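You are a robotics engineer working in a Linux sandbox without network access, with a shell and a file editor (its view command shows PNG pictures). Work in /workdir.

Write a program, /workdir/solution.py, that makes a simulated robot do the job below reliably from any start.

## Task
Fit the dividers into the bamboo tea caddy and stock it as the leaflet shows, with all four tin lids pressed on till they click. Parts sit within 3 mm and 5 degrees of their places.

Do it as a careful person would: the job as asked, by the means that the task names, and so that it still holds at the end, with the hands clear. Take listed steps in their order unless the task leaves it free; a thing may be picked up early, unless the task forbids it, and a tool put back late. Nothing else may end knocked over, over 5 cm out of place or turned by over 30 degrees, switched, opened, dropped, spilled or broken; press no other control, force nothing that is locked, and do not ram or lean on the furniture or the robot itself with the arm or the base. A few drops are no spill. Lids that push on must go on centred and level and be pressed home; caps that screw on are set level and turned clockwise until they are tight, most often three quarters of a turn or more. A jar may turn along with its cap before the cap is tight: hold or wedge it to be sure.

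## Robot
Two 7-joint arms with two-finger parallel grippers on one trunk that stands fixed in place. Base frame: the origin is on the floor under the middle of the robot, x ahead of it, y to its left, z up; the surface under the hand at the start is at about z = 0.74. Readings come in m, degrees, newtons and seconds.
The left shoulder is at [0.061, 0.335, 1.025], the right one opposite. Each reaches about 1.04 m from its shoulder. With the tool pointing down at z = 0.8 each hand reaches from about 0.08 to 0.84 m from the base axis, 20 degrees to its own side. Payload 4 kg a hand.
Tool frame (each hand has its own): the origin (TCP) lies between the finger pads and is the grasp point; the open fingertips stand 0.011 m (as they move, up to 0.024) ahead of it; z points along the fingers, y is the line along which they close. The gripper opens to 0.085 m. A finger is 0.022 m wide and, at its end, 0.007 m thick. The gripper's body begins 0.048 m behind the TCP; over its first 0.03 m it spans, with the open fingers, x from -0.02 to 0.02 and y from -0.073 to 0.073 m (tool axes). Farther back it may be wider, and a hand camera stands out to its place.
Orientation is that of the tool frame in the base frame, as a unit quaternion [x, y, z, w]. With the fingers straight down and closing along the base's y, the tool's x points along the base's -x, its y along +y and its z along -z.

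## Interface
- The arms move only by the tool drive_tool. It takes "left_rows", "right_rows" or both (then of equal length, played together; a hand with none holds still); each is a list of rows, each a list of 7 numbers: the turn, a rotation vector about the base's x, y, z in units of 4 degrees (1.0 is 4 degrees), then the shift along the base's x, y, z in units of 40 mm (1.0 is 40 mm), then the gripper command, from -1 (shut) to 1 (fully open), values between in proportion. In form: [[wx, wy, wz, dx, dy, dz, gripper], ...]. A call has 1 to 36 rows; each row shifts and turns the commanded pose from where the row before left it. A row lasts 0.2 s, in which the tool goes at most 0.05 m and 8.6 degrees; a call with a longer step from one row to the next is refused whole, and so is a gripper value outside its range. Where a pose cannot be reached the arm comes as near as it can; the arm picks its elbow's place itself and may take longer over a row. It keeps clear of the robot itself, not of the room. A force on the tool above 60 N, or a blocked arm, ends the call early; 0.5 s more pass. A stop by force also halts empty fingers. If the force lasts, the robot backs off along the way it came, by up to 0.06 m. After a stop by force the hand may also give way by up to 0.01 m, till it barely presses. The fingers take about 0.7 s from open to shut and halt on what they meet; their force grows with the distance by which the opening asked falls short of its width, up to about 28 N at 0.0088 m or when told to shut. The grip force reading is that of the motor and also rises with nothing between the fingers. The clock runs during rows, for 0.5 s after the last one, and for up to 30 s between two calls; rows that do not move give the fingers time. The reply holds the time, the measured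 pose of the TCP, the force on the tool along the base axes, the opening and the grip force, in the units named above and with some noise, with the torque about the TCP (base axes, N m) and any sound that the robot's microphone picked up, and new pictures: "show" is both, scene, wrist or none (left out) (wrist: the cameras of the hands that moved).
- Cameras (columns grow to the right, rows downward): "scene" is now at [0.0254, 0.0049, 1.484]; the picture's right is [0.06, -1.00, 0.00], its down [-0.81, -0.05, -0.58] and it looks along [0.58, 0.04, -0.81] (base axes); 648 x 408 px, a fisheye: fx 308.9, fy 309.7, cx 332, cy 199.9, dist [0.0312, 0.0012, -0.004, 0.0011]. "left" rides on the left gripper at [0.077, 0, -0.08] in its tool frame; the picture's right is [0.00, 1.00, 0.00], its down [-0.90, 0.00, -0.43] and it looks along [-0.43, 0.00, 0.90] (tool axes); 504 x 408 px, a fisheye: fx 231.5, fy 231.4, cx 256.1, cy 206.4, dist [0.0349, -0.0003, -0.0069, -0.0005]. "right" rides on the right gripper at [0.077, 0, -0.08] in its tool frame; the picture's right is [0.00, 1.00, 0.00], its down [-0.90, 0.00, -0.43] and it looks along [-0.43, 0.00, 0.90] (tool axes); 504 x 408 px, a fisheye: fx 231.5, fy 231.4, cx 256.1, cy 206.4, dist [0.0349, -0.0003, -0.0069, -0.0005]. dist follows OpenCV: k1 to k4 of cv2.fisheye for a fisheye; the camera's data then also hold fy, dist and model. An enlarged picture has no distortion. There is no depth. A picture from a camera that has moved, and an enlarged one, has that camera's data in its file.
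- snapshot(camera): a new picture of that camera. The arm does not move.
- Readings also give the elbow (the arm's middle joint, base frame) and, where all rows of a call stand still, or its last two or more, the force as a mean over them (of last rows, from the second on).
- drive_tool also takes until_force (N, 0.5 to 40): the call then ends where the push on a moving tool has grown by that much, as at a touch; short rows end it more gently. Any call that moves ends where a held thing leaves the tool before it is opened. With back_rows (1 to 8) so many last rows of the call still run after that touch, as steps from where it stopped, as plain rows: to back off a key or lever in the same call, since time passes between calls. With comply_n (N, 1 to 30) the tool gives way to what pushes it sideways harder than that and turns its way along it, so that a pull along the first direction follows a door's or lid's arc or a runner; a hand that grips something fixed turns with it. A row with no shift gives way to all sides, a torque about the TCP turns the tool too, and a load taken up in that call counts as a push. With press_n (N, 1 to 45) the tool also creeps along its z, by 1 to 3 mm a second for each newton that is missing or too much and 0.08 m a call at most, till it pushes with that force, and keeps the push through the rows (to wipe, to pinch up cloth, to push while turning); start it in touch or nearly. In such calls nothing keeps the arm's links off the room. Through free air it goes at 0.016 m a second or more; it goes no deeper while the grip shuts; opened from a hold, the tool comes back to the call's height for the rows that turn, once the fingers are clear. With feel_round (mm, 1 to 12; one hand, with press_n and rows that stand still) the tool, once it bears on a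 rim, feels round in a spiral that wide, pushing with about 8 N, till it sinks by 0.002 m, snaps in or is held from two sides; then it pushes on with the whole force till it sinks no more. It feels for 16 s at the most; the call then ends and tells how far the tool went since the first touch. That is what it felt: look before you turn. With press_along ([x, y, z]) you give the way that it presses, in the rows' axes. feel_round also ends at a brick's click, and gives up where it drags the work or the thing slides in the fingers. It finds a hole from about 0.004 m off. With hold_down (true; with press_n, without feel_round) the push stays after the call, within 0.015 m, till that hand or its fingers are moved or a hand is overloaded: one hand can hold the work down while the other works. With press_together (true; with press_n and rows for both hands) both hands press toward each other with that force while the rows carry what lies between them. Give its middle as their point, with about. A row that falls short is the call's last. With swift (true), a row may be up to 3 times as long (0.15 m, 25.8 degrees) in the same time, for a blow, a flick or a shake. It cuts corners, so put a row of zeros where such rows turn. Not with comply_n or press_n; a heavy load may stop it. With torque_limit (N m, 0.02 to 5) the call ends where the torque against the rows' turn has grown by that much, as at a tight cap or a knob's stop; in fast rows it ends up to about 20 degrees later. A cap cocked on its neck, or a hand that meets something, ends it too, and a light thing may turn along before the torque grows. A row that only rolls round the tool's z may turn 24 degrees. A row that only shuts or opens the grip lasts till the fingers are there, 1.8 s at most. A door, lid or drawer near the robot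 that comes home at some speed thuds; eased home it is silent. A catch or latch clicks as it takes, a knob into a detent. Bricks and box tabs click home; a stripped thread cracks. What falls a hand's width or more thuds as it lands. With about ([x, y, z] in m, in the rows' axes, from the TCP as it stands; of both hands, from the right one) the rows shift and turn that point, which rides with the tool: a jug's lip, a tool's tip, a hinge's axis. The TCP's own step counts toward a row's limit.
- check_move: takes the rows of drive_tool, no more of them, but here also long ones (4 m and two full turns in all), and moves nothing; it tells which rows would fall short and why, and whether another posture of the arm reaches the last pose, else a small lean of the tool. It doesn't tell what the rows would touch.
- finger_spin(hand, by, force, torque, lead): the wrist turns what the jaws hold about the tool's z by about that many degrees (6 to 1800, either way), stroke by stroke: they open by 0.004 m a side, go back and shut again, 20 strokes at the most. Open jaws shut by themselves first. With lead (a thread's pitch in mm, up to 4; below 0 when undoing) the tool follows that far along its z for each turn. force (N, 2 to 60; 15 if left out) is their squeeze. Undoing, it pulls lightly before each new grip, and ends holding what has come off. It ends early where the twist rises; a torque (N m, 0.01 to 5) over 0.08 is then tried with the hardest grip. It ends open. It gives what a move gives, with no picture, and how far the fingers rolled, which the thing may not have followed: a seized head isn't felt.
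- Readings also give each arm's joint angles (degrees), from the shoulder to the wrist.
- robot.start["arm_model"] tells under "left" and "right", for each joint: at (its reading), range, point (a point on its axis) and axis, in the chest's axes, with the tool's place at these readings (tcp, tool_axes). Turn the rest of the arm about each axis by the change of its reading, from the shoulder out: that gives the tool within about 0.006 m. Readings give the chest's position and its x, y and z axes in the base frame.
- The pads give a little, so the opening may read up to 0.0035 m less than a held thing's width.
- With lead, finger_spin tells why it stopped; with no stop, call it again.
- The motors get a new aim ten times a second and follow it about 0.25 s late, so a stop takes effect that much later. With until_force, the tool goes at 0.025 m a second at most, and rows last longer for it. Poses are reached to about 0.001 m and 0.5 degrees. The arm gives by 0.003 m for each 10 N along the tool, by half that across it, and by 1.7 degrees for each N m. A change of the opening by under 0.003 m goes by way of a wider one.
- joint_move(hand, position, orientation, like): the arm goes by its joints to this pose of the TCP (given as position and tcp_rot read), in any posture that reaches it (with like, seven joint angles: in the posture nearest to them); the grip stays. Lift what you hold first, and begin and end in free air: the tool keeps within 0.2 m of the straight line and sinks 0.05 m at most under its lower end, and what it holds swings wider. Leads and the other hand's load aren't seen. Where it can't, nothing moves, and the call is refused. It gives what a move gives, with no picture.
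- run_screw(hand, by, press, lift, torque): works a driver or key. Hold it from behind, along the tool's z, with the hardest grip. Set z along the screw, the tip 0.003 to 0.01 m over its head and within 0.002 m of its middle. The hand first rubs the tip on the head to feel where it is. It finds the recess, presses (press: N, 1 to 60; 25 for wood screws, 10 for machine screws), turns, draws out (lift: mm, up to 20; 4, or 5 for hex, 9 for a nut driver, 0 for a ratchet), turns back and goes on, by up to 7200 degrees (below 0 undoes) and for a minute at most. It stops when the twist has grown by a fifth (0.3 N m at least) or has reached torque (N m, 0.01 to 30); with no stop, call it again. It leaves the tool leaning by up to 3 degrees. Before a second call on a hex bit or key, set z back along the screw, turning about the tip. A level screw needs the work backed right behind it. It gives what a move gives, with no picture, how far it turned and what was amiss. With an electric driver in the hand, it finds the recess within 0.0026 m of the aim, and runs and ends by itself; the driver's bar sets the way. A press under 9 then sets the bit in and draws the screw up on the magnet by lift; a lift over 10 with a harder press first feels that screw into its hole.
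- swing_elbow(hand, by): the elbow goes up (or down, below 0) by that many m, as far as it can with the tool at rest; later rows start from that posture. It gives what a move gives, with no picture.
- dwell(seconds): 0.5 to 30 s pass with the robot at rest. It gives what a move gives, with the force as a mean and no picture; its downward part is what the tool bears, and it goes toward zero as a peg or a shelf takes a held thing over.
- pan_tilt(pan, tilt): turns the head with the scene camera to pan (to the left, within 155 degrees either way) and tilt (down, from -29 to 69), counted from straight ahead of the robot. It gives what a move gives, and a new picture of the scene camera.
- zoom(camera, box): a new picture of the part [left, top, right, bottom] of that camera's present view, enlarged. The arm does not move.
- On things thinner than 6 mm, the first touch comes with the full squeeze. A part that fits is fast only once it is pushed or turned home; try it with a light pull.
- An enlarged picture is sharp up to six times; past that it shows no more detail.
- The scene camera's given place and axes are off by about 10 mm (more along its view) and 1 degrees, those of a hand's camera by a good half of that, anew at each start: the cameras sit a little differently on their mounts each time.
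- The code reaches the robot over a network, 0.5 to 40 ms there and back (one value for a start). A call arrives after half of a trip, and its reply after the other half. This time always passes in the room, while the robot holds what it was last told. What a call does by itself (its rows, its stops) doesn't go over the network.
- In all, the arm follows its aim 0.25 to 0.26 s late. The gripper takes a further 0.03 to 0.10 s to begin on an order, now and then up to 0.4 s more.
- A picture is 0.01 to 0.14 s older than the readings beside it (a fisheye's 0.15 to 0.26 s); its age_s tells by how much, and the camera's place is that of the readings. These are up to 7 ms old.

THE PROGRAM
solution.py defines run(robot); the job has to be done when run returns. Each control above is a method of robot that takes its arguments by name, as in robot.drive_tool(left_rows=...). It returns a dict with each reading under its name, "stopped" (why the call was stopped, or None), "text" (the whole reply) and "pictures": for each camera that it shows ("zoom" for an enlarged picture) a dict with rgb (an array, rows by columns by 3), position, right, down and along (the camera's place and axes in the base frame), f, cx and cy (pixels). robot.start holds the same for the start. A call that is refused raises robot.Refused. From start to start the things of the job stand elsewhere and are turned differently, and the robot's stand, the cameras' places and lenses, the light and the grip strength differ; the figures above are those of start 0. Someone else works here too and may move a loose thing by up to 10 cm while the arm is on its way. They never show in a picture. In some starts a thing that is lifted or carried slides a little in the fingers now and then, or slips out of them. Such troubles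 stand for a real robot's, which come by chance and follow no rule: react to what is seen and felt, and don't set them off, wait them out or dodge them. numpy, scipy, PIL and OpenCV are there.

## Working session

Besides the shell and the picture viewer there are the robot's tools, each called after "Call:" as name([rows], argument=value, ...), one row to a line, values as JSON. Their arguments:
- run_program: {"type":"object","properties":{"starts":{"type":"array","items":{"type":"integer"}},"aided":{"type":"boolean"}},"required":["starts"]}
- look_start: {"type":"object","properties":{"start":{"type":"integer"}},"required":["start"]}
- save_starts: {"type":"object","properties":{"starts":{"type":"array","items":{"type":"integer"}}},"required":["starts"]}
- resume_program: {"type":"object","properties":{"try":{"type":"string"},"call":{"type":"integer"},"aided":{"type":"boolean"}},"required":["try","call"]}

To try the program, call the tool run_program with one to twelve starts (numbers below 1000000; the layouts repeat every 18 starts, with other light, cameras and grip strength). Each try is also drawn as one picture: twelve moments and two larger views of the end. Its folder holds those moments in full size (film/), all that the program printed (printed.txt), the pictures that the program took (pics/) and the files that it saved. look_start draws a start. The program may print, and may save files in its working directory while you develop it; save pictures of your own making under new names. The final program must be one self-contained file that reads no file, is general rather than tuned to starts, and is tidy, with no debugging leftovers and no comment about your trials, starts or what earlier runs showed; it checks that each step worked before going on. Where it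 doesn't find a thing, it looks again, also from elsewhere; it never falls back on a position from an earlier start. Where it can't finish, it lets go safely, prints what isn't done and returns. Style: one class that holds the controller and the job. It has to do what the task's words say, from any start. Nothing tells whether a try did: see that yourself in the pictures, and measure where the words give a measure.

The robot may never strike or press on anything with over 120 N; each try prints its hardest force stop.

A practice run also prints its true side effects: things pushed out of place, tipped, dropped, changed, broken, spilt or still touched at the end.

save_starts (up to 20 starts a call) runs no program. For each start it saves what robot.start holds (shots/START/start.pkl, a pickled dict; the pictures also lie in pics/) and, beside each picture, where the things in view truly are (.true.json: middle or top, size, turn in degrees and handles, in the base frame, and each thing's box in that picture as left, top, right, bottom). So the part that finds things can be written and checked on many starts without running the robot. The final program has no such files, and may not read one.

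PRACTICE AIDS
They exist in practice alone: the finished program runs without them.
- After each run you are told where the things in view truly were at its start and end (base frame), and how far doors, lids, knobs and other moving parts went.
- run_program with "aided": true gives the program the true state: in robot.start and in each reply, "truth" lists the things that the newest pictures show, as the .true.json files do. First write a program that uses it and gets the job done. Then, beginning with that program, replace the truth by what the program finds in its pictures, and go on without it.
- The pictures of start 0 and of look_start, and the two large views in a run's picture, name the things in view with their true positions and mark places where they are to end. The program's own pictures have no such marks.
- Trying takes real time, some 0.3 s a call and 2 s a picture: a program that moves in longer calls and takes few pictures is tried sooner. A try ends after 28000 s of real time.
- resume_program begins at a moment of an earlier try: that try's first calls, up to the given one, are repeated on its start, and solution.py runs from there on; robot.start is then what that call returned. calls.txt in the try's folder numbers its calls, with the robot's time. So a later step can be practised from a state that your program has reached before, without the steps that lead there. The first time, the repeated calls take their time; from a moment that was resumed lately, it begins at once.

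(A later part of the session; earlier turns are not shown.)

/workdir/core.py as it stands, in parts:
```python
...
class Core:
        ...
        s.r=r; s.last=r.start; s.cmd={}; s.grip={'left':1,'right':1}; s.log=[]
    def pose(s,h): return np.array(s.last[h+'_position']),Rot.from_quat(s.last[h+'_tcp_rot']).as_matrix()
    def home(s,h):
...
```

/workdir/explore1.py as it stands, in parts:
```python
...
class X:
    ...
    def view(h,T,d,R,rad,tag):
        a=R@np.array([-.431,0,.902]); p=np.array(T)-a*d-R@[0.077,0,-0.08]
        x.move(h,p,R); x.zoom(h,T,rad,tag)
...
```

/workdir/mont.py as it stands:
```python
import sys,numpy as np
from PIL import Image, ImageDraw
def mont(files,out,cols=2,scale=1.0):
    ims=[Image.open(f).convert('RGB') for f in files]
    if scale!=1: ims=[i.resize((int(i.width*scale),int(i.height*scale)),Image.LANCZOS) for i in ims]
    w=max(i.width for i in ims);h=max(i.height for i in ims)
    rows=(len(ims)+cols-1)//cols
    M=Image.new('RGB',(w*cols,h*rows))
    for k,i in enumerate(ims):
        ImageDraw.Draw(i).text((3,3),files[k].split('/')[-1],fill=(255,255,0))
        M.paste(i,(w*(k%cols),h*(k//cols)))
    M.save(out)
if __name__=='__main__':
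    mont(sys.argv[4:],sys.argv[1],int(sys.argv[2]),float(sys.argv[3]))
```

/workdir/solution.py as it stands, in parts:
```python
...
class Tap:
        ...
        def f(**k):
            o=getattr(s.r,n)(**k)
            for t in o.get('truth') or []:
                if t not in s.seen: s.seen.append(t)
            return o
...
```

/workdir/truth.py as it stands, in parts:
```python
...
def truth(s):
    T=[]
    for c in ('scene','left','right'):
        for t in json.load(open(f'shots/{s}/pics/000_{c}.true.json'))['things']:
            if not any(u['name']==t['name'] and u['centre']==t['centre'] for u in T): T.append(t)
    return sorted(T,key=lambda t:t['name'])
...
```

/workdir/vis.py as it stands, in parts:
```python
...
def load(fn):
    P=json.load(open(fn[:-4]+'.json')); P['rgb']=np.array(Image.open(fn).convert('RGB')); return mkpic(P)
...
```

View /workdir/tmp/a.png

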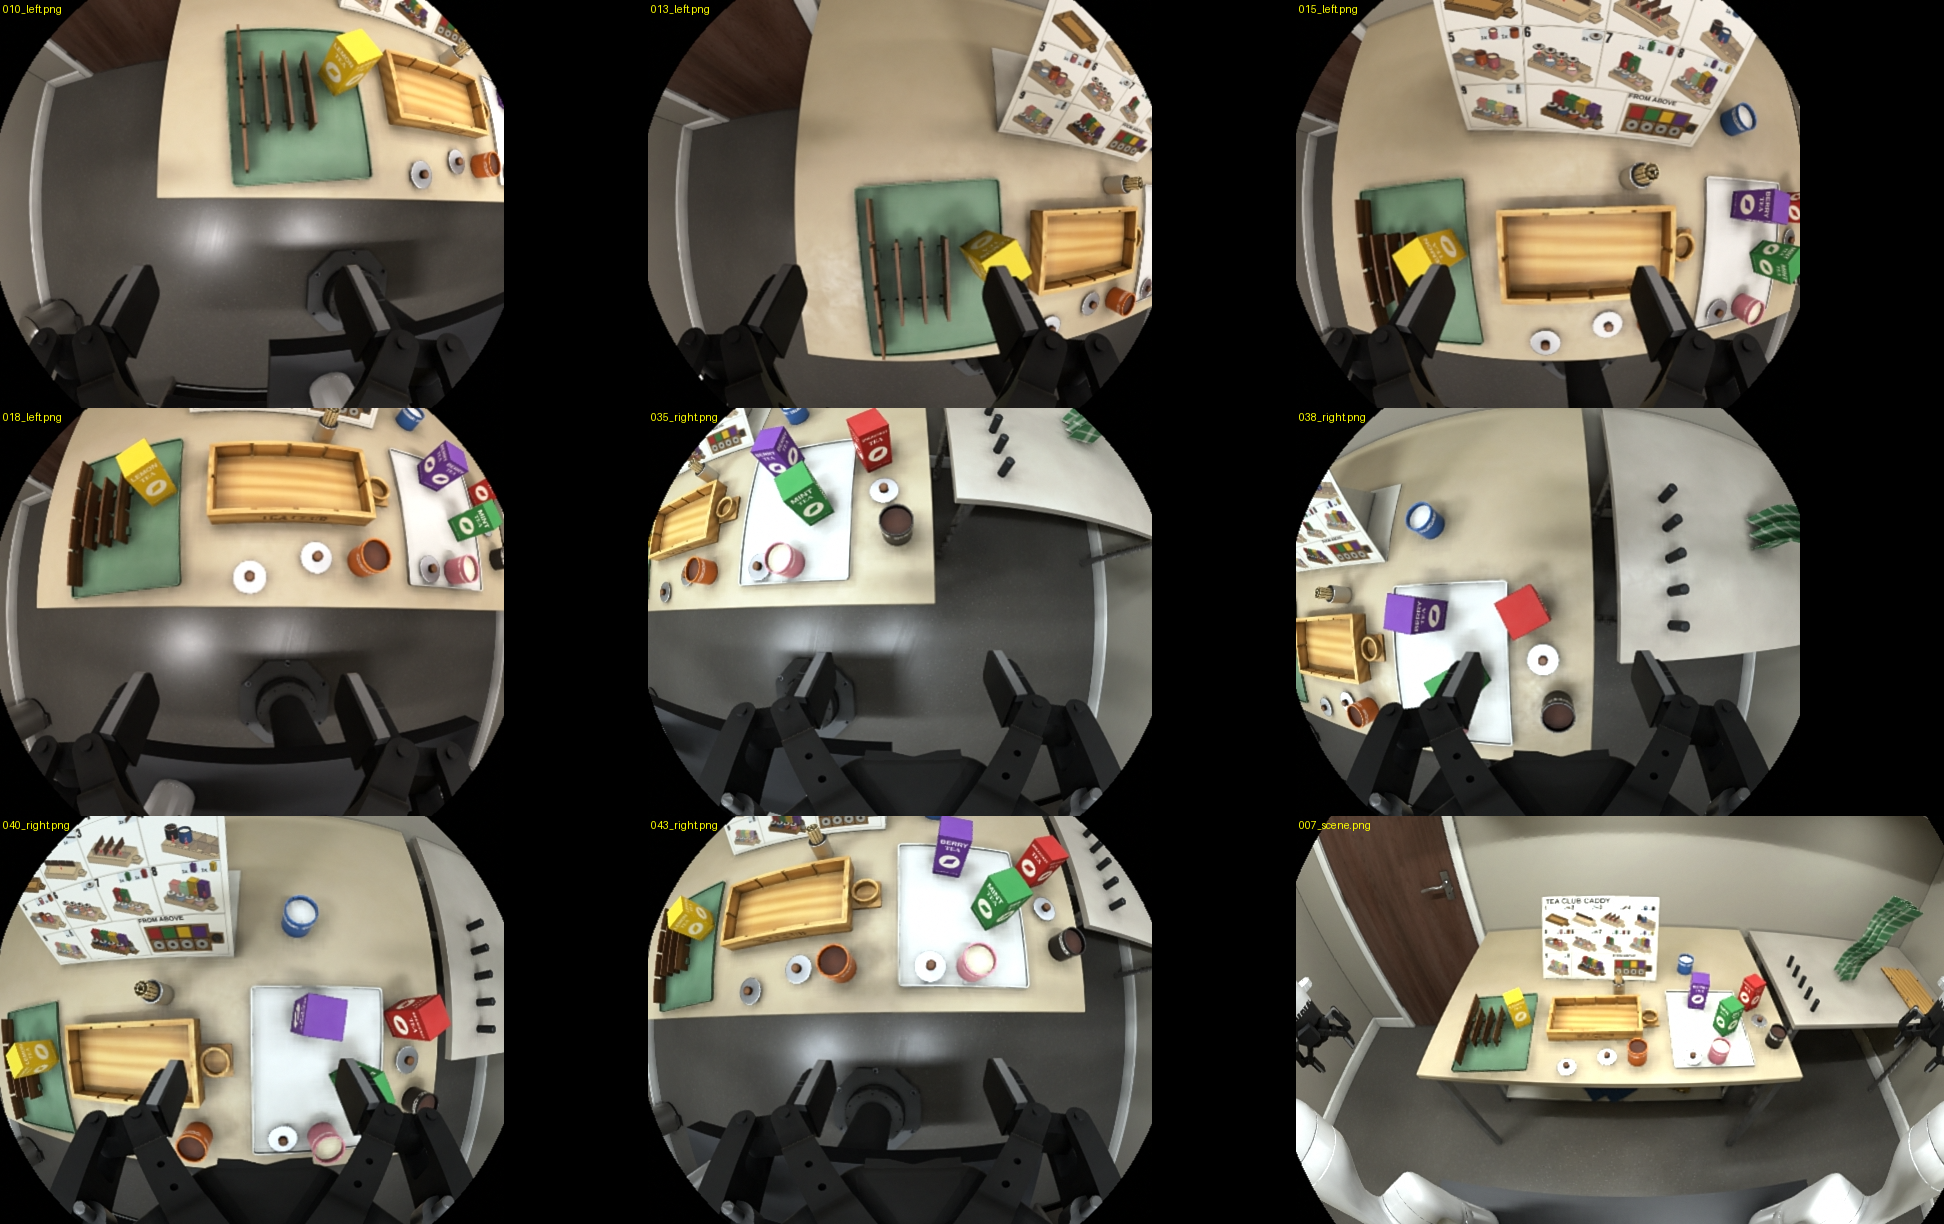

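View /workdir/tmp/b.png

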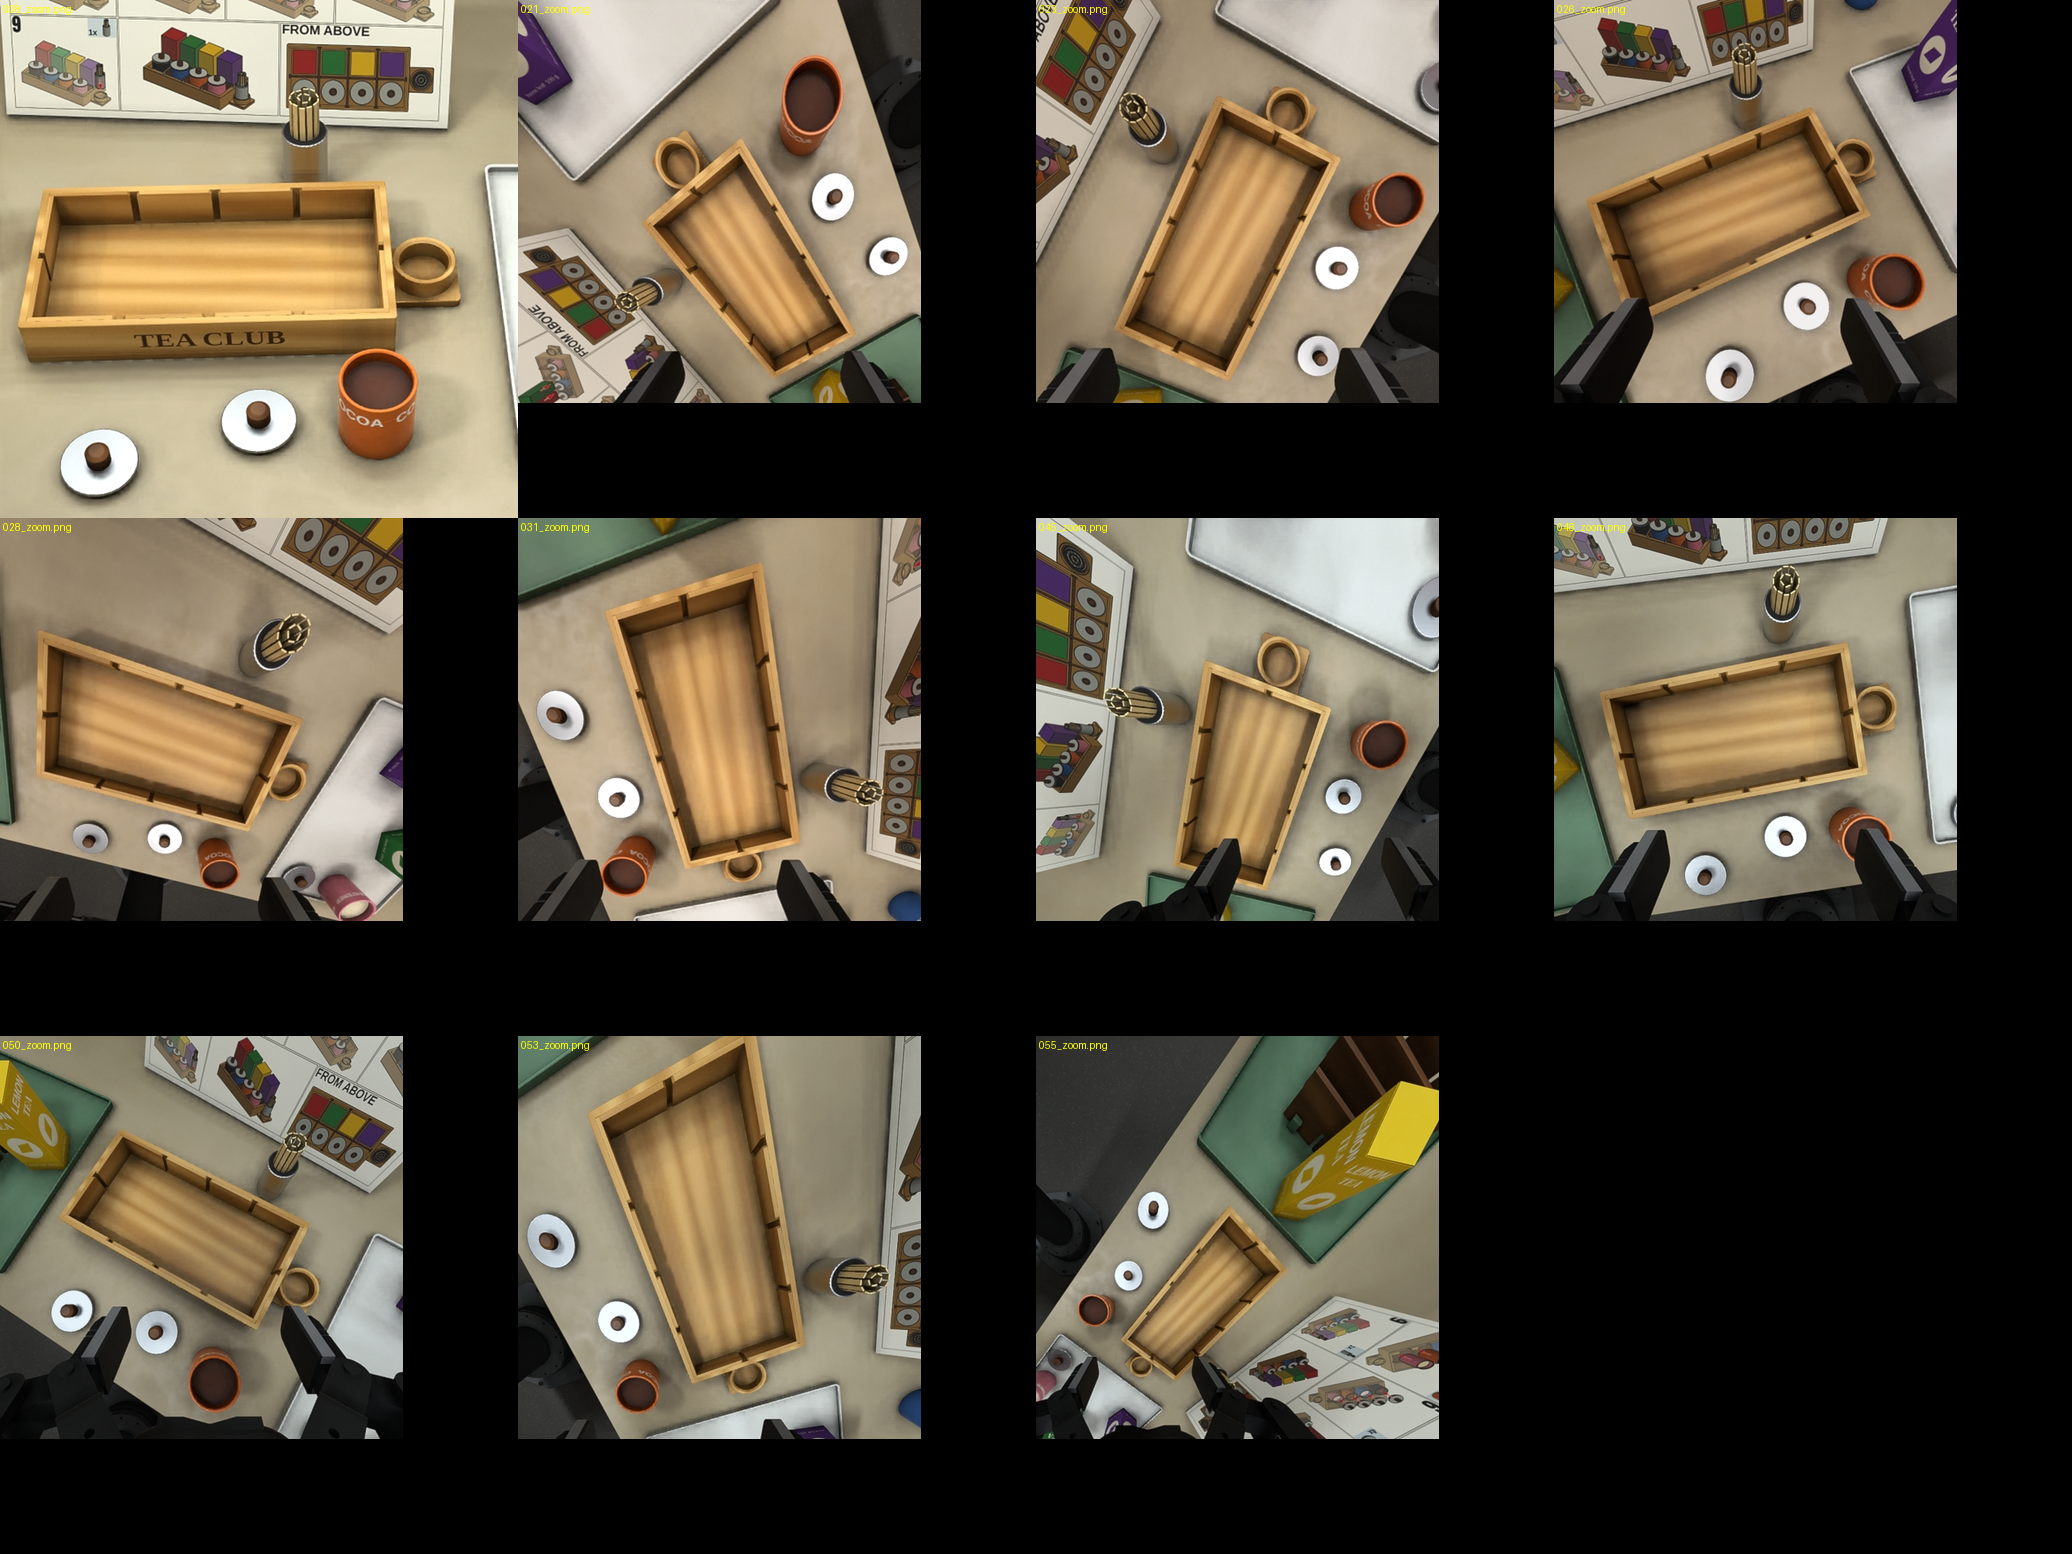

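```bash
mkdir -p /workdir/dev && cd /workdir/dev && cat > v1.py <<'EOF'
from types import SimpleNamespace as NS
import cv2
import numpy as np
from scipy.ndimage import gaussian_filter1d
from scipy.optimize import least_squares
from scipy.spatial.transform import Rotation
UP = np.array([0., 0., 1.])

def frame(position=(0, 0, 0), yaw=0., pitch=0.):
    F = np.eye(4)
    F[:3, :3] = Rotation.from_euler('ZY', [yaw, pitch], degrees=True).as_matrix()
    F[:3, 3] = position
    return F

def nudge(step):
    F = np.eye(4)
    F[:3, :3] = Rotation.from_rotvec(step[3:], degrees=True).as_matrix()
    F[:3, 3] = np.asarray(step[:3]) / 1000
    return F

def apply(F, points):
    return np.asarray(points) @ F[:3, :3].T + F[:3, 3]

def yaw_of(F):
    return np.degrees(np.arctan2(F[1, 0], F[0, 0]))

def edges(points, along, face=UP, other=-UP):
    return np.stack(np.broadcast_arrays(points, along, face, other), 1).astype(float)

def line(a, b, face=UP, other=-UP, step=.003):
    a, b = np.array(a, float), np.array(b, float)
    length = np.linalg.norm(b - a)
    n = max(1, round(length / step))
    return edges(a + np.outer((np.arange(n) + .5) / n, b - a), (b - a) / length, face, other)

def rectangle(hx, hy, z, foot=False, step=.003):
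    c = np.array([[hx, -hy, z], [hx, hy, z], [-hx, hy, z], [-hx, -hy, z]])
    out = np.array([[1, 0, 0], [0, 1, 0], [-1, 0, 0], [0, -1, 0]])
    return np.vstack([line(c[i], c[(i + 1) % 4], *((out[i], 0 * UP) if foot else (UP, -UP)), step) for i in range(4)])

def circle(r, z, foot=False, x=0., n=60):
    a = np.arange(n) * 2 * np.pi / n
    out = np.c_[np.cos(a), np.sin(a), 0 * a]
    return edges(out * r + [x, 0, z], np.cross(UP, out), *((out, 0 * UP) if foot else (UP, -UP)))

def mkview(P, mount=np.eye(4)):
    F = np.eye(4)
    F[:3, :3] = Rotation.from_matrix(np.array([P['right'], P['down'], P['along']]).T).as_matrix()
    F[:3, 3] = P['position']
    return NS(rgb=np.asarray(P['rgb'], np.float32), given=F, F=F @ mount, f=np.array([P['f'], P.get('fy', P['f'])]),
              c=np.array([P['cx'], P['cy']]), dist=P['dist'] if P.get('model') == 'fisheye' else None)

def project(view, points, F=None):
    F = view.F if F is None else F
    v = (points - F[:3, 3]) @ F[:3, :3]
    if view.dist is None:
        return v[..., :2] / np.maximum(v[..., 2:], 1e-3) * view.f + view.c
    r = np.hypot(v[..., 0], v[..., 1]) + 1e-12
    t = np.arctan2(r, v[..., 2])
    k, u = view.dist, np.minimum(t * t, 2.)
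    return v[..., :2] * (t * (1 + u * (k[0] + u * (k[1] + u * (k[2] + u * k[3])))) / r)[..., None] * view.f + view.c

def sample(image, uv):
    u = uv.reshape(len(uv), -1, 2).astype(np.float32)
    return cv2.remap(image, u, None, cv2.INTER_LINEAR, borderMode=cv2.BORDER_REPLICATE).reshape(*uv.shape[:-1], -1)

def usable(view, uv):
    H, W = view.rgb.shape[:2]
    ok = (uv > 3).all(-1) & (uv < [W - 4, H - 4]).all(-1)
    if hasattr(view, 'mask'): ok &= sample(view.mask, uv)[..., 0] > 200
    return ok

def profiles(view, wire, F, spread):
    X = apply(F, wire[:, 0])
    T, N, M = (wire[:, 1:] @ F[:3, :3].T).swapaxes(0, 1)
    eye = view.F[:3, 3] - X
    uv = project(view, X)
    ok = (((N * eye).sum(1) > 0) != ((M * eye).sum(1) > 0)) & usable(view, uv)
    if ok.sum() < 8: return None
    X, T, uv, local = X[ok], T[ok], uv[ok], wire[ok, 0]
    t = project(view, X + T * 1e-4) - uv
    t /= np.linalg.norm(t, axis=1, keepdims=True) + 1e-12
    n = t[:, ::-1] * [1, -1]
    J = np.stack([((project(view, apply(F @ nudge(d), local)) - uv) * n).sum(1) for d in np.diag(spread) / 100], 1) * 100
    return NS(view=view, local=local, uv=uv, t=t, n=n, J=J, index=np.flatnonzero(ok))

def strength(p, reach):
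    s = np.arange(-2 * reach - 2, 2 * reach + 3) / 2
    at = p.uv[:, None, None] + s[:, None, None] * p.n[:, None, None] + np.array([-1.5, 0, 1.5])[:, None] * p.t[:, None, None]
    row = sample(p.view.rgb, at).mean(2)
    return np.linalg.norm(row[:, 4:] - row[:, :-4], axis=2)

def peaks(g, guess, width):
    s = (np.arange(g.shape[1]) - g.shape[1] // 2) / 2
    top = (g[:, 1:-1] >= g[:, 2:]) & (g[:, 1:-1] > g[:, :-2])
    i = (top * g[:, 1:-1] * np.exp(-.5 * ((s[1:-1] - guess[:, None]) / width) ** 2)).argmax(1) + 1
    k = np.arange(len(g))
    a, b, c = g[k, i - 1], g[k, i], g[k, i + 1]
    return s[i] + np.clip(.25 * (a - c) / np.minimum(a - 2 * b + c, -1e-6), -.5, .5), top[k, i - 1] * b ** 2 / (b ** 2 + 12 ** 2)

rng = np.random.default_rng(0)
def fit(wire, F, views, spread, search=True):
    spread = np.array(spread, float)
    total = np.zeros(6)
    for stage in range(3):
        P = [p for p in (profiles(v, wire, F, spread) for v in views) if p]
        if not P: return NS(F=F, quality=0., seen=0, P=[])
        J = np.vstack([p.J for p in P])
        x = np.zeros(6)
        wide = search and stage == 0
        reach = int(np.clip(3 * np.linalg.norm(J, axis=1).max(), 5, 60)) if wide else 5
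        g = np.vstack([strength(p, reach) for p in P])
        if wide:
            k = np.arange(0, len(g), len(g) // 400 + 1)
            gain, pool = g[k] / (g[k] + 20), np.zeros((1, 6))
            for scale, count in ((1.2, 4000), (.5, 2000), (.25, 1500), (.12, 1000), (.06, 600), (.03, 600)):
                soft = gaussian_filter1d(gain, max(.5, min(scale * reach / 4, 4)), axis=1)
                pool = np.vstack([pool, pool[rng.integers(len(pool), size=count)] + scale * rng.normal(size=(count, 6)) * (spread > 0)])
                at = np.clip(2 * (pool @ J[k].T + reach) + .5, 0, 4 * reach).astype(int)
                score = soft[np.arange(len(k)), at].mean(1) - .002 * (pool ** 2).sum(1)
                pool = pool[np.argsort(-score)[:25]]
            x = pool[0]
        for _ in range(4):
            d, w = peaks(g, J @ x, 1.5)
            w = w / (1 + ((d - J @ x) / .5) ** 2)
            H = J.T @ (J * w[:, None]) + np.eye(6)
            x = np.linalg.solve(H, J.T @ (w * d) - total)
        total += x
        F = F @ nudge(x * spread)
    for p, dd, ww in zip(P, *(np.split(a, np.cumsum([len(p.J) for p in P])[:-1]) for a in (d, w))):
        p.found, p.w = p.uv + dd[:, None] * p.n, ww
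    return NS(F=F, quality=w.mean(), seen=len(w), P=P, sigma=np.sqrt(np.diag(np.linalg.inv(H))) * spread)

def ortho(view, lo, hi, z, res):
    y, x = np.mgrid[lo[1]:hi[1]:res, lo[0]:hi[0]:res]
    X = np.stack([x, y, np.full_like(x, z)], -1)
    uv = project(view, X)
    return sample(view.rgb, uv), usable(view, uv), X
EOF
cat > data.py <<'EOF'
import pickle,sys,glob
sys.path.insert(0,'/workdir')
import numpy as np, os
STARTS=[0,1,2,4,5,6,7,9,11,13,14,15,16,17]
def data(s):
    import truth
    cwd=os.getcwd(); os.chdir('/workdir'); T=truth.truth(s); os.chdir(cwd)
    if s in(0,6): return pickle.load(open(f'/workdir/runs/008_start{s}/log.pkl','rb')),T
    D=pickle.load(open(f'/workdir/runs/011_start{s}/log.pkl','rb'))
    for t in D['truth']:
        if not any(u['name']==t['name'] and np.allclose(u['centre'],t['centre'],atol=.003) for u in T): T.append(t)
    return D['log'],T
EOF
cat > t1.py <<'EOF'
from v1 import *; from data import *; import time
RIM=np.vstack([rectangle(.1455,.0765,.044,step=.004),rectangle(.1355,.0665,.044,step=.004)])
def calibrate(views,F):
    fits=[fit(RIM,F,[v],[8,8,6,.7,.7,1.5]) for v in views]
    q0=[round(f.quality,2) for f in fits]
    x=np.zeros(10)
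    for it in range(3):
        P=[p for f in fits for p in f.P if f.quality>.3]
        def res(x):
            G=F@nudge([*x[:3],0,0,x[3]]); M=nudge(x[4:])
            return np.concatenate([((project(p.view,apply(G,p.local),p.view.given@M)-p.found)*p.n).sum(1)*np.sqrt(p.w)*300/p.view.f[0] for p in P]+[x[4:]/[30,30,30,3,3,3]])
        s=least_squares(res,x,loss='cauchy',f_scale=[1,.3,.3][it]); x=s.x
        G=F@nudge([*x[:3],0,0,x[3]])
        for v in views: v.F=v.given@nudge(x[4:])
        fits=[fit(RIM,G,[v],[2,2,2,.3,.3,.3]) for v in views]
    return G,x[4:],q0,fits,np.median(abs(s.fun))
out={}
for s in STARTS:
    L,T=data(s); c=[t for t in T if 'caddy' in t['name']][0]
    F0=frame([*c['centre'][:2],.74],c['yaw'])@frame([-.0285,0,0])
    for h in('left','right'):
        t=time.time()
        V=[mkview(l['pic']) for l in L if l['tag']=='caddy' and l['cam']==h]
        G,m,q0,fits,r=calibrate(V,F0@nudge([5,-4,0,0,0,1]))
        e=np.array([fit(RIM,G,[v],[2,2,0,0,0,.3]).F[:2,3]-G[:2,3] for v in V])*1e3
        print(s,h[0],((G[:3,3]-F0[:3,3])*1e3).round(1),round(yaw_of(G)-c['yaw'],2),m.round(1),min(q0),'res',r.round(2),'scatter',abs(e).max().round(2),round(time.time()-t,1))
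        out[s,h]=(G,m)
pickle.dump(out,open('cal.pkl','wb'))
EOF
python3 t1.py; python3 -c "
from data import *
for t in data(1)[1]:
    if 'tray' in t['name'] or 'caddy' in t['name'] or 'lid' in t['name'] or 'leaf' in t['name']: print(t)
print({t['name'] for s in STARTS for t in data(s)[1]})"
```

```text
0 l [ 0.2  0.4 -1.1] -0.28 [-0.2  0.4  8.  -0.2  0.2 -1.4] 0.82 res 0.13 scatter 0.17 1.0
0 r [ 0.7  0.8 -1.1] -0.31 [ 2.6 -4.   1.6  0.9 -0.3  0.2] 0.84 res 0.14 scatter 0.59 1.2
1 l [ 0.2  0.2 -1.2] -0.22 [  3.3   0.2 -10.7  -0.2  -0.3  -0.1] 0.85 res 0.12 scatter 0.12 0.7
1 r [0.3 0.8 0. ] -0.29 [-2.3 -2.3  0.7  0.1 -0.  -0.6] 0.8 res 0.2 scatter 0.59 0.9
2 l [ 0.3  0.4 -0.8] 0.38 [-4.6 -5.5  0.8  0.3  0.3  0.1] 0.81 res 0.16 scatter 0.16 0.7
2 r [-0.6  0.5 -0.9] 0.32 [-0.4  1.  -7.4  0.3 -0.1 -0.4] 0.83 res 0.13 scatter 0.25 0.7
4 l [-0.3  0.  -0.6] -0.48 [ 4.4 -4.1 -1.1 -0.1 -0.1  0.5] 0.85 res 0.14 scatter 0.22 0.9
4 r [-0.4  0.9 -0.4] -0.21 [ 3.6  6.2 -2.8  0.  -0.5 -0.2] 0.79 res 0.19 scatter 0.26 0.9
5 l [ 0.4 -1.  -1.5] 0.6 [ -0.5   3.1 -10.3  -0.1   0.2  -0.2] 0.84 res 0.13 scatter 0.12 1.0
5 r [-0.1 -0.  -0.5] 0.08 [ 1.8 -1.   4.  -0.1 -0.  -0.5] 0.81 res 0.14 scatter 0.18 1.0
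6 l [-0.6  0.2 -0.8] -0.83 [  2.2   3.4 -16.3  -0.5   0.3   0.1] 0.86 res 0.12 scatter 0.14 1.1
6 r [-0.4 -0.4 -1.2] 0.07 [ 1.6 -1.8 -3.1  0.5 -0.  -0.9] 0.8 res 0.12 scatter 0.12 0.9
7 l [ 0.7  1.5 -2.3] -0.12 [-0.4 -1.8  6.9 -0.2 -0.1 -0.7] 0.79 res 0.17 scatter 0.18 1.0
7 r [ 1.6  1.3 -1.1] -0.42 [ 2.7  0.2 -2.1  0.4  0.7 -0.2] 0.83 res 0.18 scatter 0.32 1.0
9 l [ 0.2 -0.1 -0.7] -0.75 [-5.3 -1.9 -0.3  0.3  0.2  0.1] 0.82 res 0.14 scatter 0.33 0.8
9 r [ 0.3  0.7 -0.4] -0.19 [ 2.6  2.3  4.5 -0.1  0.2  0. ] 0.81 res 0.17 scatter 0.2 0.9
11 l [-0.7 -0.1 -1.2] 0.14 [ -0.    1.5 -12.6  -0.4  -0.4   0.2] 0.8 res 0.16 scatter 0.13 0.9
11 r [-0.2  0.6 -1. ] 0.02 [-3.5  3.8 12.3  0.7  0.2 -0.2] 0.82 res 0.12 scatter 0.06 0.9
13 l [-0.4 -1.  -1.1] 0.35 [ 1.1  2.7  6.3 -0.3 -0.3 -0.1] 0.76 res 0.15 scatter 0.14 1.1
13 r [-1.2 -1.1 -1.1] 0.35 [ -1.1  -1.9 -10.1   0.1  -0.   -0. ] 0.82 res 0.13 scatter 0.17 1.0
14 l [ 0.4 -0.2 -1.3] -0.35 [-2.4 -5.1 -7.6 -0.2 -0.2  0.3] 0.85 res 0.14 scatter 0.16 1.0
14 r [1.2 0.5 0.3] 0.15 [-5.6  2.8 -1.7 -0.4 -0.4 -0.4] 0.79 res 0.16 scatter 0.22 0.8
15 l [-0.4 -0.2 -0.9] 0.04 [-1.9  2.1  1.6 -0.1  0.5  0.4] 0.83 res 0.15 scatter 0.17 1.0
15 r [ 0.1  0.5 -1.3] -0.07 [-2.1  0.4  2.9  0.8 -0.3  0.3] 0.84 res 0.12 scatter 0.14 0.8
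16 l [-0.1  0.9 -0.8] 0.48 [-0.5 -0.8 -4.1 -0.5 -0.4 -0.8] 0.84 res 0.11 scatter 0.16 1.0
16 r [ 0.7  0.2 -0.7] 0.36 [ 2.9  3.1 -3.   0.1  0.3 -0.7] 0.86 res 0.12 scatter 0.08 1.0
17 l [ 0.3  0.1 -1.1] -0.14 [ 4.5 -4.4 14.5 -0.3  0.4 -0.2] 0.85 res 0.11 scatter 0.15 1.1
17 r [-0.7 -0.1 -0.9] -0.08 [-1.8  3.8 -9.8  0.4 -0.4  0.2] 0.82 res 0.13 scatter 0.25 1.0
{'name': 'bamboo tea caddy', 'centre': [0.677, 0.02, 0.762], 'size': [0.348, 0.153, 0.044], 'yaw': -96.0, 'tilt': 0, 'foot_top_z': [0.74, 0.784], 'box': [307, 107, 424, 170]}
{'name': 'tin lid', 'centre': [0.499, -0.544, 0.752], 'size': [0.057, 0.057, 0.023], 'yaw': 18.0, 'tilt': 0, 'foot_top_z': [0.74, 0.763], 'box': [534, 207, 550, 224]}
{'name': 'tin lid', 'centre': [0.484, -0.279, 0.756], 'size': [0.057, 0.057, 0.023], 'yaw': 103.0, 'tilt': 1, 'foot_top_z': [0.744, 0.768], 'box': [457, 199, 475, 217]}
{'tin lid', 'long divider', 'stirrer pot', 'pink whitener tin', 'green tea packet', 'yellow tea packet', 'orange cocoa tin', 'short divider', 'blue sugar tin', 'purple tea packet', 'black coffee tin', 'bamboo tea caddy', 'red tea packet'}
```

```bash
cd /workdir/dev && cat > t2.py <<'EOF'
from v1 import *; from data import *
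cal=pickle.load(open('cal.pkl','rb'))
def views(s,h,tag='caddy'):
    return [mkview(l['pic'],nudge(cal[s,h][1])) for l in data(s)[0] if l['tag']==tag and l['cam']==h]
if __name__=='__main__':
  for s,h in[(17,'left'),(16,'right'),(0,'left'),(11,'right')]:
    V=views(s,h); G=cal[s,h][0]
    for nm,rs in(('in',np.arange(.020,.0235,.0005)),('out',np.arange(.0245,.029,.0005))):
        r=max((fit(circle(r,0),G@frame([.174,0,.028]),V,[2,1,4,0,0,0]) for r in rs),key=lambda f:f.quality)
        print(s,nm,np.linalg.norm(r.P[0].local[0]).round(4),(np.linalg.inv(G)@r.F)[:3,3].round(4),round(r.quality,2))
    W=rectangle(.1355,.0665,0,True); W[:,2]*=-1
    r=fit(W,G@frame([0,0,.007]),V,[0,0,2,0,0,0]); print('floor',(np.linalg.inv(G)@r.F)[:3,3].round(4),r.quality)
    r=fit(rectangle(.1455,.0765,0,True),G,V,[0,0,1,0,0,0]); print('foot',(np.linalg.inv(G)@r.F)[:3,3].round(4),r.quality)
  ims=[]
  for s,h in[(17,'left'),(16,'right')]:
    V=views(s,h); G=cal[s,h][0]
    y,x=np.mgrid[-.085:.085:.00025,-.155:.21:.00025]
    X=apply(G,np.stack([x,y,0*x+.044],-1))
    ims.append(np.median([sample(v.rgb,project(v,X)) for v in V],0)[::-1])
  cv2.imwrite('../tmp/a.png',ims[0][...,::-1])
EOF
python3 t2.py
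```

```text
17 in 0.021 [ 0.1739 -0.      0.0228] 0.68
17 out 0.026 [0.1741 0.0002 0.0249] 0.59
floor [-0.      0.      0.0084] 0.707074062966768
foot [-0.      0.      0.0003] 0.3843127461948532
16 in 0.021 [0.1737 0.     0.023 ] 0.69
16 out 0.0255 [1.735e-01 1.000e-04 2.660e-02] 0.65
floor [0.     0.     0.0083] 0.7114673172129615
foot [0.     0.     0.0003] 0.4004858595738841
0 in 0.0205 [ 1.735e-01 -1.000e-04  2.430e-02] 0.72
0 out 0.0245 [0.1747 0.0022 0.0249] 0.37
floor [0.     0.     0.0082] 0.607292590506186
foot [0.     0.     0.0005] 0.41306501260143674
11 in 0.021 [ 1.739e-01 -1.000e-04  2.280e-02] 0.68
11 out 0.0255 [0.1734 0.     0.0269] 0.61
floor [0.     0.     0.0084] 0.6601546948290887
foot [0. 0. 0.] 0.8173948955027713[ WARN:0@3.250] global loadsave.cpp:1063 imwrite_ Unsupported depth image for selected encoder is fallbacked to CV_8U.
```

```bash
cd /workdir && ls runs/003_start0/pics/*.png | tr '\n' ' '; python3 mont.py tmp/b.png 5 0.6 $(ls runs/003_start0/pics/*_zoom.png)
```

```text
runs/003_start0/pics/000_left.png runs/003_start0/pics/000_right.png runs/003_start0/pics/000_scene.png runs/003_start0/pics/004_zoom.png runs/003_start0/pics/007_zoom.png runs/003_start0/pics/008_zoom.png runs/003_start0/pics/009_zoom.png runs/003_start0/pics/010_zoom.png runs/003_start0/pics/011_zoom.png runs/003_start0/pics/012_zoom.png runs/003_start0/pics/014_zoom.png runs/003_start0/pics/016_zoom.png runs/003_start0/pics/017_zoom.png runs/003_start0/pics/018_zoom.png runs/003_start0/pics/019_zoom.png runs/003_start0/pics/020_zoom.png runs/003_start0/pics/021_zoom.png runs/003_start0/pics/024_zoom.png runs/003_start0/pics/026_zoom.png runs/003_start0/pics/028_zoom.png runs/003_start0/pics/031_zoom.png runs/003_start0/pics/033_zoom.png runs/003_start0/pics/036_zoom.png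 runs/003_start0/pics/038_zoom.png runs/003_start0/pics/041_zoom.png runs/003_start0/pics/042_zoom.png runs/003_start0/pics/043_zoom.png runs/003_start0/pics/044_zoom.png runs/003_start0/pics/046_zoom.png runs/003_start0/pics/050_zoom.png runs/003_start0/pics/051_zoom.png runs/003_start0/pics/053_zoom.png runs/003_start0/pics/054_zoom.png runs/003_start0/pics/056_left.png runs/003_start0/pics/058_zoom.png runs/003_start0/pics/061_zoom.png runs/003_start0/pics/063_zoom.png 
```

View /workdir/tmp/b.png

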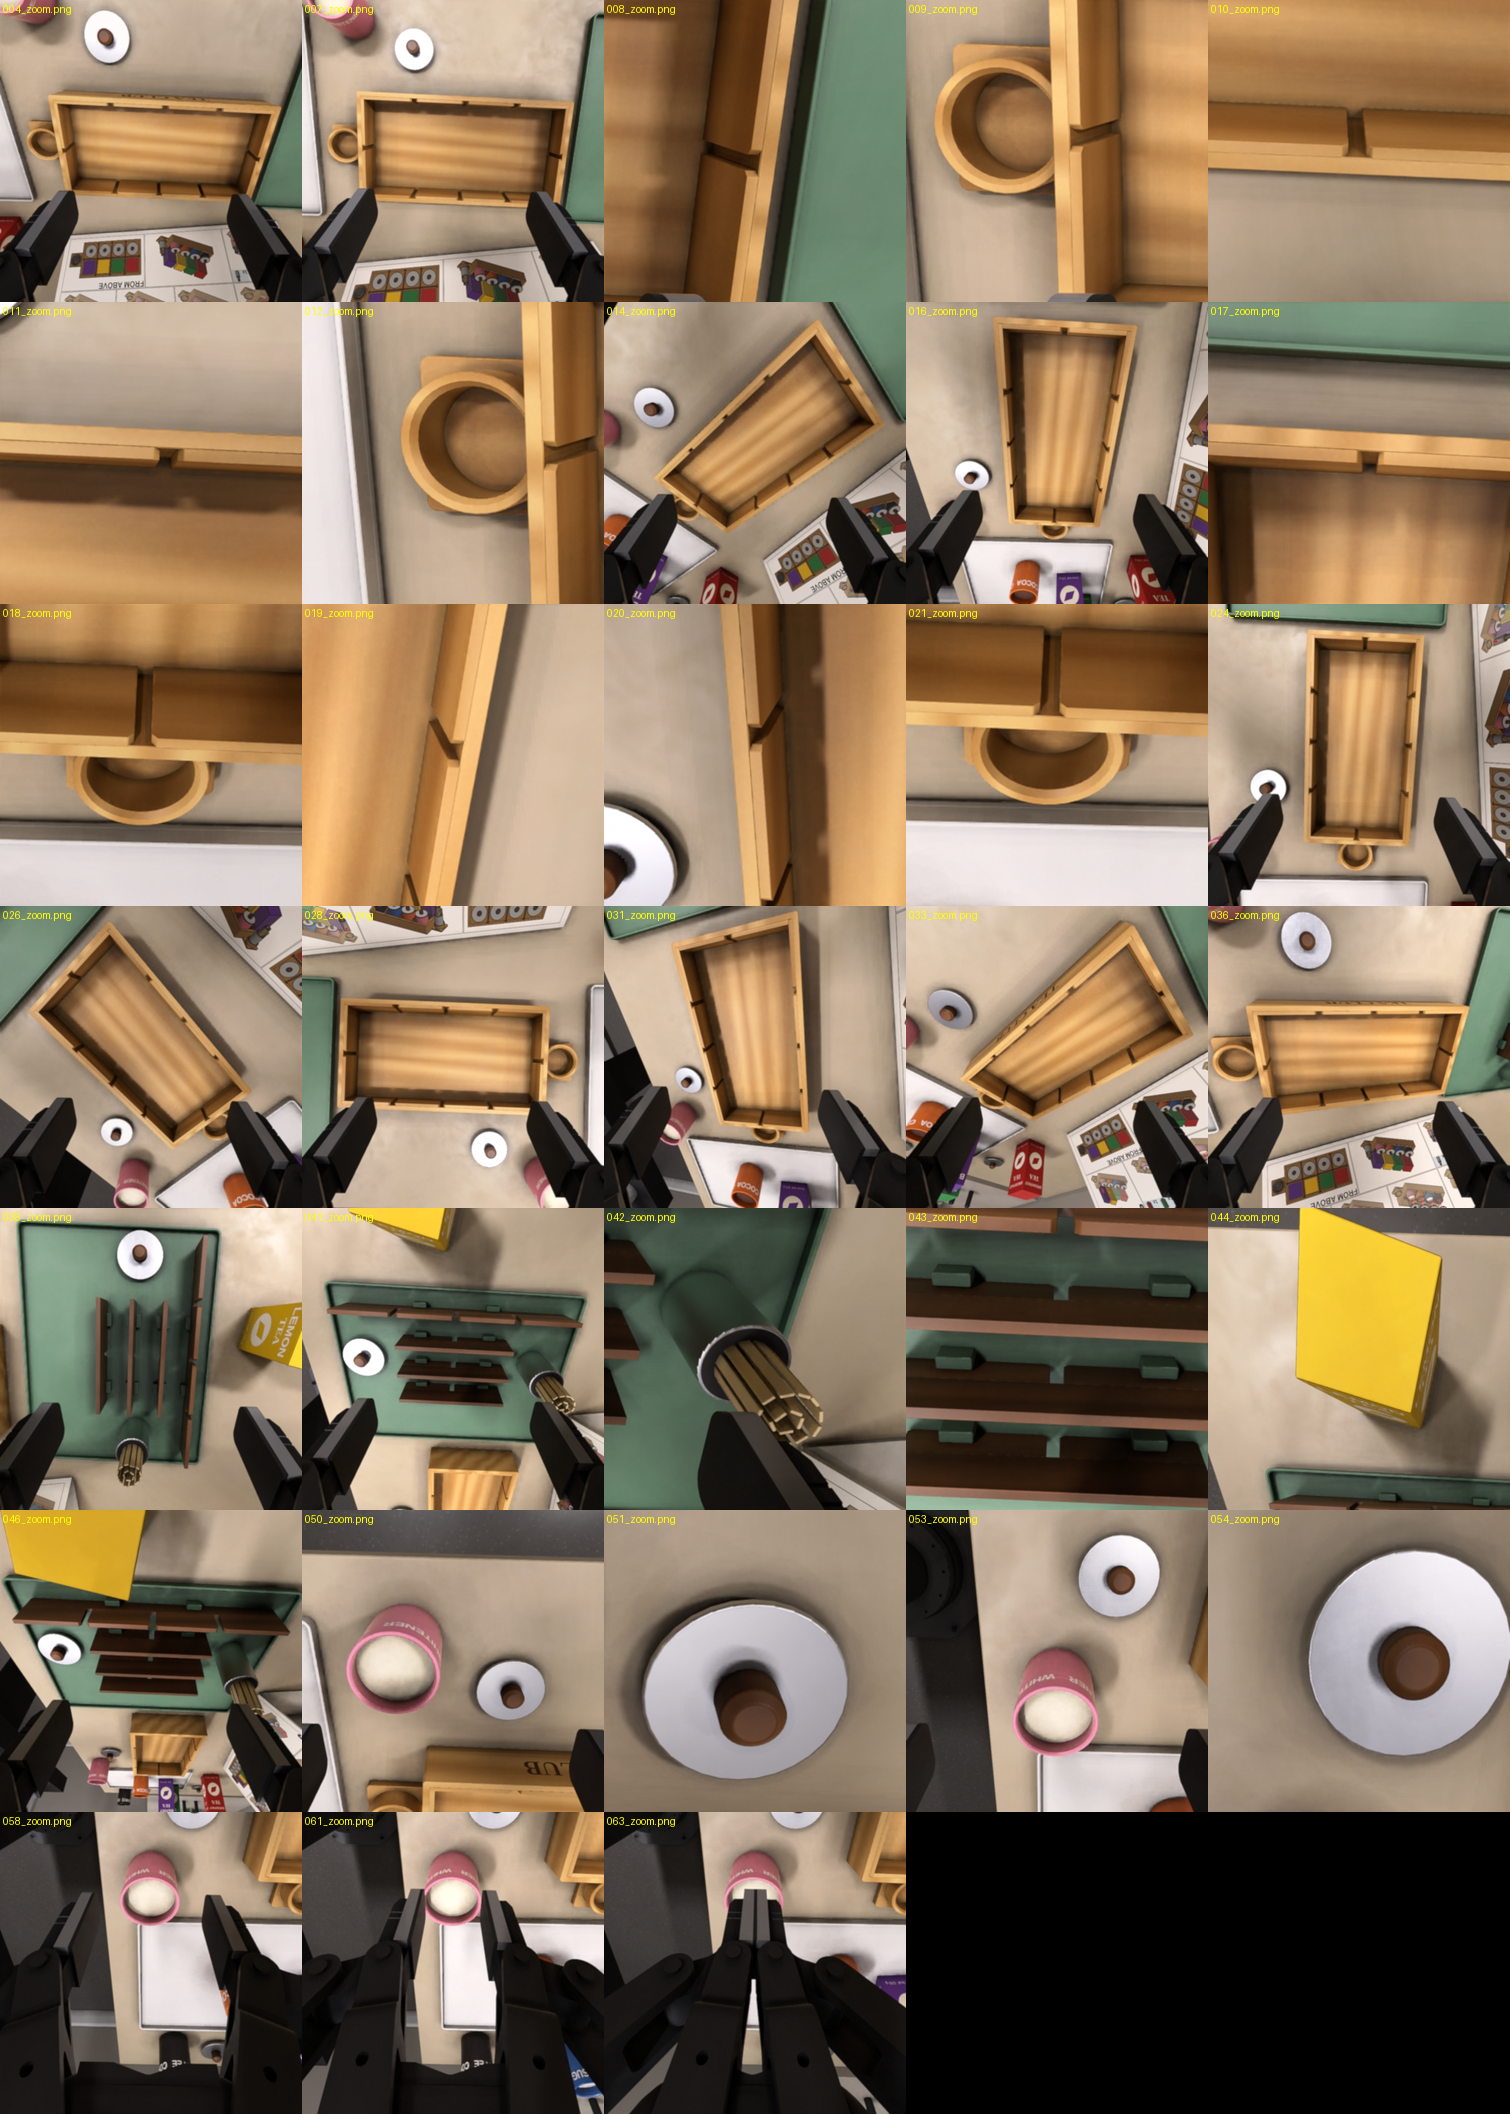

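```bash
cd /workdir/dev && cat > t3.py <<'EOF'
from t2 import *
from scipy.ndimage import maximum_filter
def prof(items,rs,zs):
    A=np.zeros((len(rs),len(zs)))
    for V,F in items:
        for i,r in enumerate(rs):
            for j,z in enumerate(zs):
                g=[strength(p,0)[:,0] for p in (profiles(v,circle(r,z,n=36),F,np.zeros(6)) for v in V) if p]
                g=np.concatenate(g); A[i,j]+=(g/(g+30)).mean()/len(items)
    return A
ims=[]
for name,W in[('lid',circle(.0285,.007)),('tin',circle(.0285,.062)),('pot',circle(.02,.06))]:
    items=[]
    for s in (17,2,0,14,11):
        L,T=data(s); G=cal[s,'left'][0]
        for t in T:
            if t['name'].endswith(name) and np.hypot(*(t['centre'][:2]-G[:2,3]))<.19:
                V=views(s,'left'); F=frame([*t['centre'][:2],G[2,3]+t['foot_top_z'][0]-.74]); f=fit(W,F,V,[1,1,2,0,0,0]); print(s,name,((f.F-F)[:3,3]*1e3).round(1),round(f.quality,2)); F[:2,3]=f.F[:2,3]
                items.append((V,F))
    rs=np.arange(.004,.032,.0005); zs=np.arange(0,{'lid':.03,'tin':.07,'pot':.105}[name],.001)
    A=prof(items[:2],rs,zs)
    print(name,[(round(rs[i]*1e3,1).item(),round(zs[j]*1e3).__int__(),round(A[i,j],2).item()) for i,j in zip(*np.nonzero((A==maximum_filter(A,5))&(A>.3)))])
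EOF
python3 t3.py
cat > t4.py <<'EOF'
from t2 import *
import collections
C=collections.defaultdict(list)
for s in STARTS:
    L,T=data(s)
    for h in('left','right'):
        for v in views(s,h,'survey'):
            for t in T:
                n=t['name'].split(); F=frame([*t['centre'][:2],t['foot_top_z'][0]-.001],t['yaw']-(90 if n[0]=='short' else 0))
                d=v.F[:3,3]-t['centre']
                if np.hypot(*d[:2])>d[2]*1.1: continue
                P={'tin':[circle(.027,.062),circle(.012,.052)],'packet':[circle(.02,.115)],'lid':[circle(.003,.022),circle(.022,.007)],'divider':[line([-.06,0,.044],[.06,0,.044])],'pot':[circle(.01,.098),circle(.017,.06)],'caddy':[rectangle(.12,.05,.008)-[[.028,0,0],[0]*3,[0]*3,[0]*3]]}[n[-1]]
                for k,W in enumerate(P):
                    uv=project(v,apply(F,W[:,0]))
                    if (uv[:,1]<250).all() and usable(v,uv).all() and (np.hypot(*(uv-v.c).T)<240).all(): C[n[0]+n[-1],k].append(cv2.cvtColor(np.median(sample(v.rgb,uv),0)[None].astype('f4')/255,cv2.COLOR_RGB2HSV)[0,0])
for k in sorted(C):
    a=np.array(C[k]); a[:,0]=(a[:,0]+60)%360-60; p=np.percentile(a,[3,15,50,85,97],axis=0)
    print(k,len(a),p[:,0].round(),p[:,1].round(2),p[:,2].round(2))
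EOF
python3 t4.py
```

```text
lid []
14 tin [-0.  -0.6 -0.2] 0.75
11 tin [-0.5 -1.4  0.2] 0.59
tin [(4.0, 0, 0.44), (5.5, 3, 0.43), (6.5, 14, 0.38), (9.0, 11, 0.39), (22.0, 50, 0.54), (24.0, 53, 0.62), (25.5, 62, 0.74), (28.5, 2, 0.45), (28.5, 62, 0.72), (29.0, 45, 0.57), (29.5, 21, 0.33), (29.5, 56, 0.65), (31.5, 0, 0.32)]
17 pot [ 1.  -0.2 -0.9] 0.54
2 pot [-1.4 -0.1 -2.2] 0.51
11 pot [-0.6  1.  -1.4] 0.56
pot [(4.0, 36, 0.44), (4.0, 104, 0.52), (4.5, 79, 0.51), (5.0, 40, 0.44), (5.0, 65, 0.39), (5.5, 98, 0.74), (7.0, 43, 0.45), (7.0, 51, 0.47), (7.0, 64, 0.43), (7.0, 74, 0.46), (8.0, 31, 0.38), (8.0, 102, 0.62), (9.0, 91, 0.6), (11.5, 96, 0.79), (13.0, 60, 0.53), (13.5, 74, 0.47), (13.5, 81, 0.47), (16.5, 67, 0.48), (18.5, 60, 0.71), (20.5, 1, 0.42), (24.5, 4, 0.33)]Traceback (most recent call last):
  File "/workdir/dev/t4.py", line 15, in <module>
    if (uv[:,1]<250).all() and usable(v,uv).all() and (np.hypot(*(uv-v.c).T)<240).all(): C[n[0]+n[-1],k].append(cv2.cvtColor(np.median(sample(v.rgb,uv),0)[None].astype('f4')/255,cv2.COLOR_RGB2HSV)[0,0])
                                                                                                                ~~~~~~~~~~~~^^^^^^^^^^^^^^^^^^^^^^^^^^^^^^^^^^^^^^^^^^^^^^^^^^^^^^^^^^^^^^^^^^^^^^^^
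cv2.error: OpenCV(4.12.0) /io/opencv/modules/imgproc/src/color.simd_helpers.hpp:92: error: (-15:Bad number of channels) in function 'cv::impl::{anonymous}::CvtHelper<VScn, VDcn, VDepth, sizePolicy>::CvtHelper(cv::InputArray, cv::OutputArray, int) [with VScn = cv::impl::{anonymous}::Set<3, 4>; VDcn = cv::impl::{anonymous}::Set<3>; VDepth = cv::impl::{anonymous}::Set<0, 5>; cv::impl::{anonymous}::SizePolicy sizePolicy = cv::impl::<unnamed>::NONE; cv::InputArray = const cv::_InputArray&; cv::OutputArray = const cv::_OutputArray&]'
> Invalid number of channels in input image:
>     'VScn::contains(scn)'
> where
>     'scn' is 1
```

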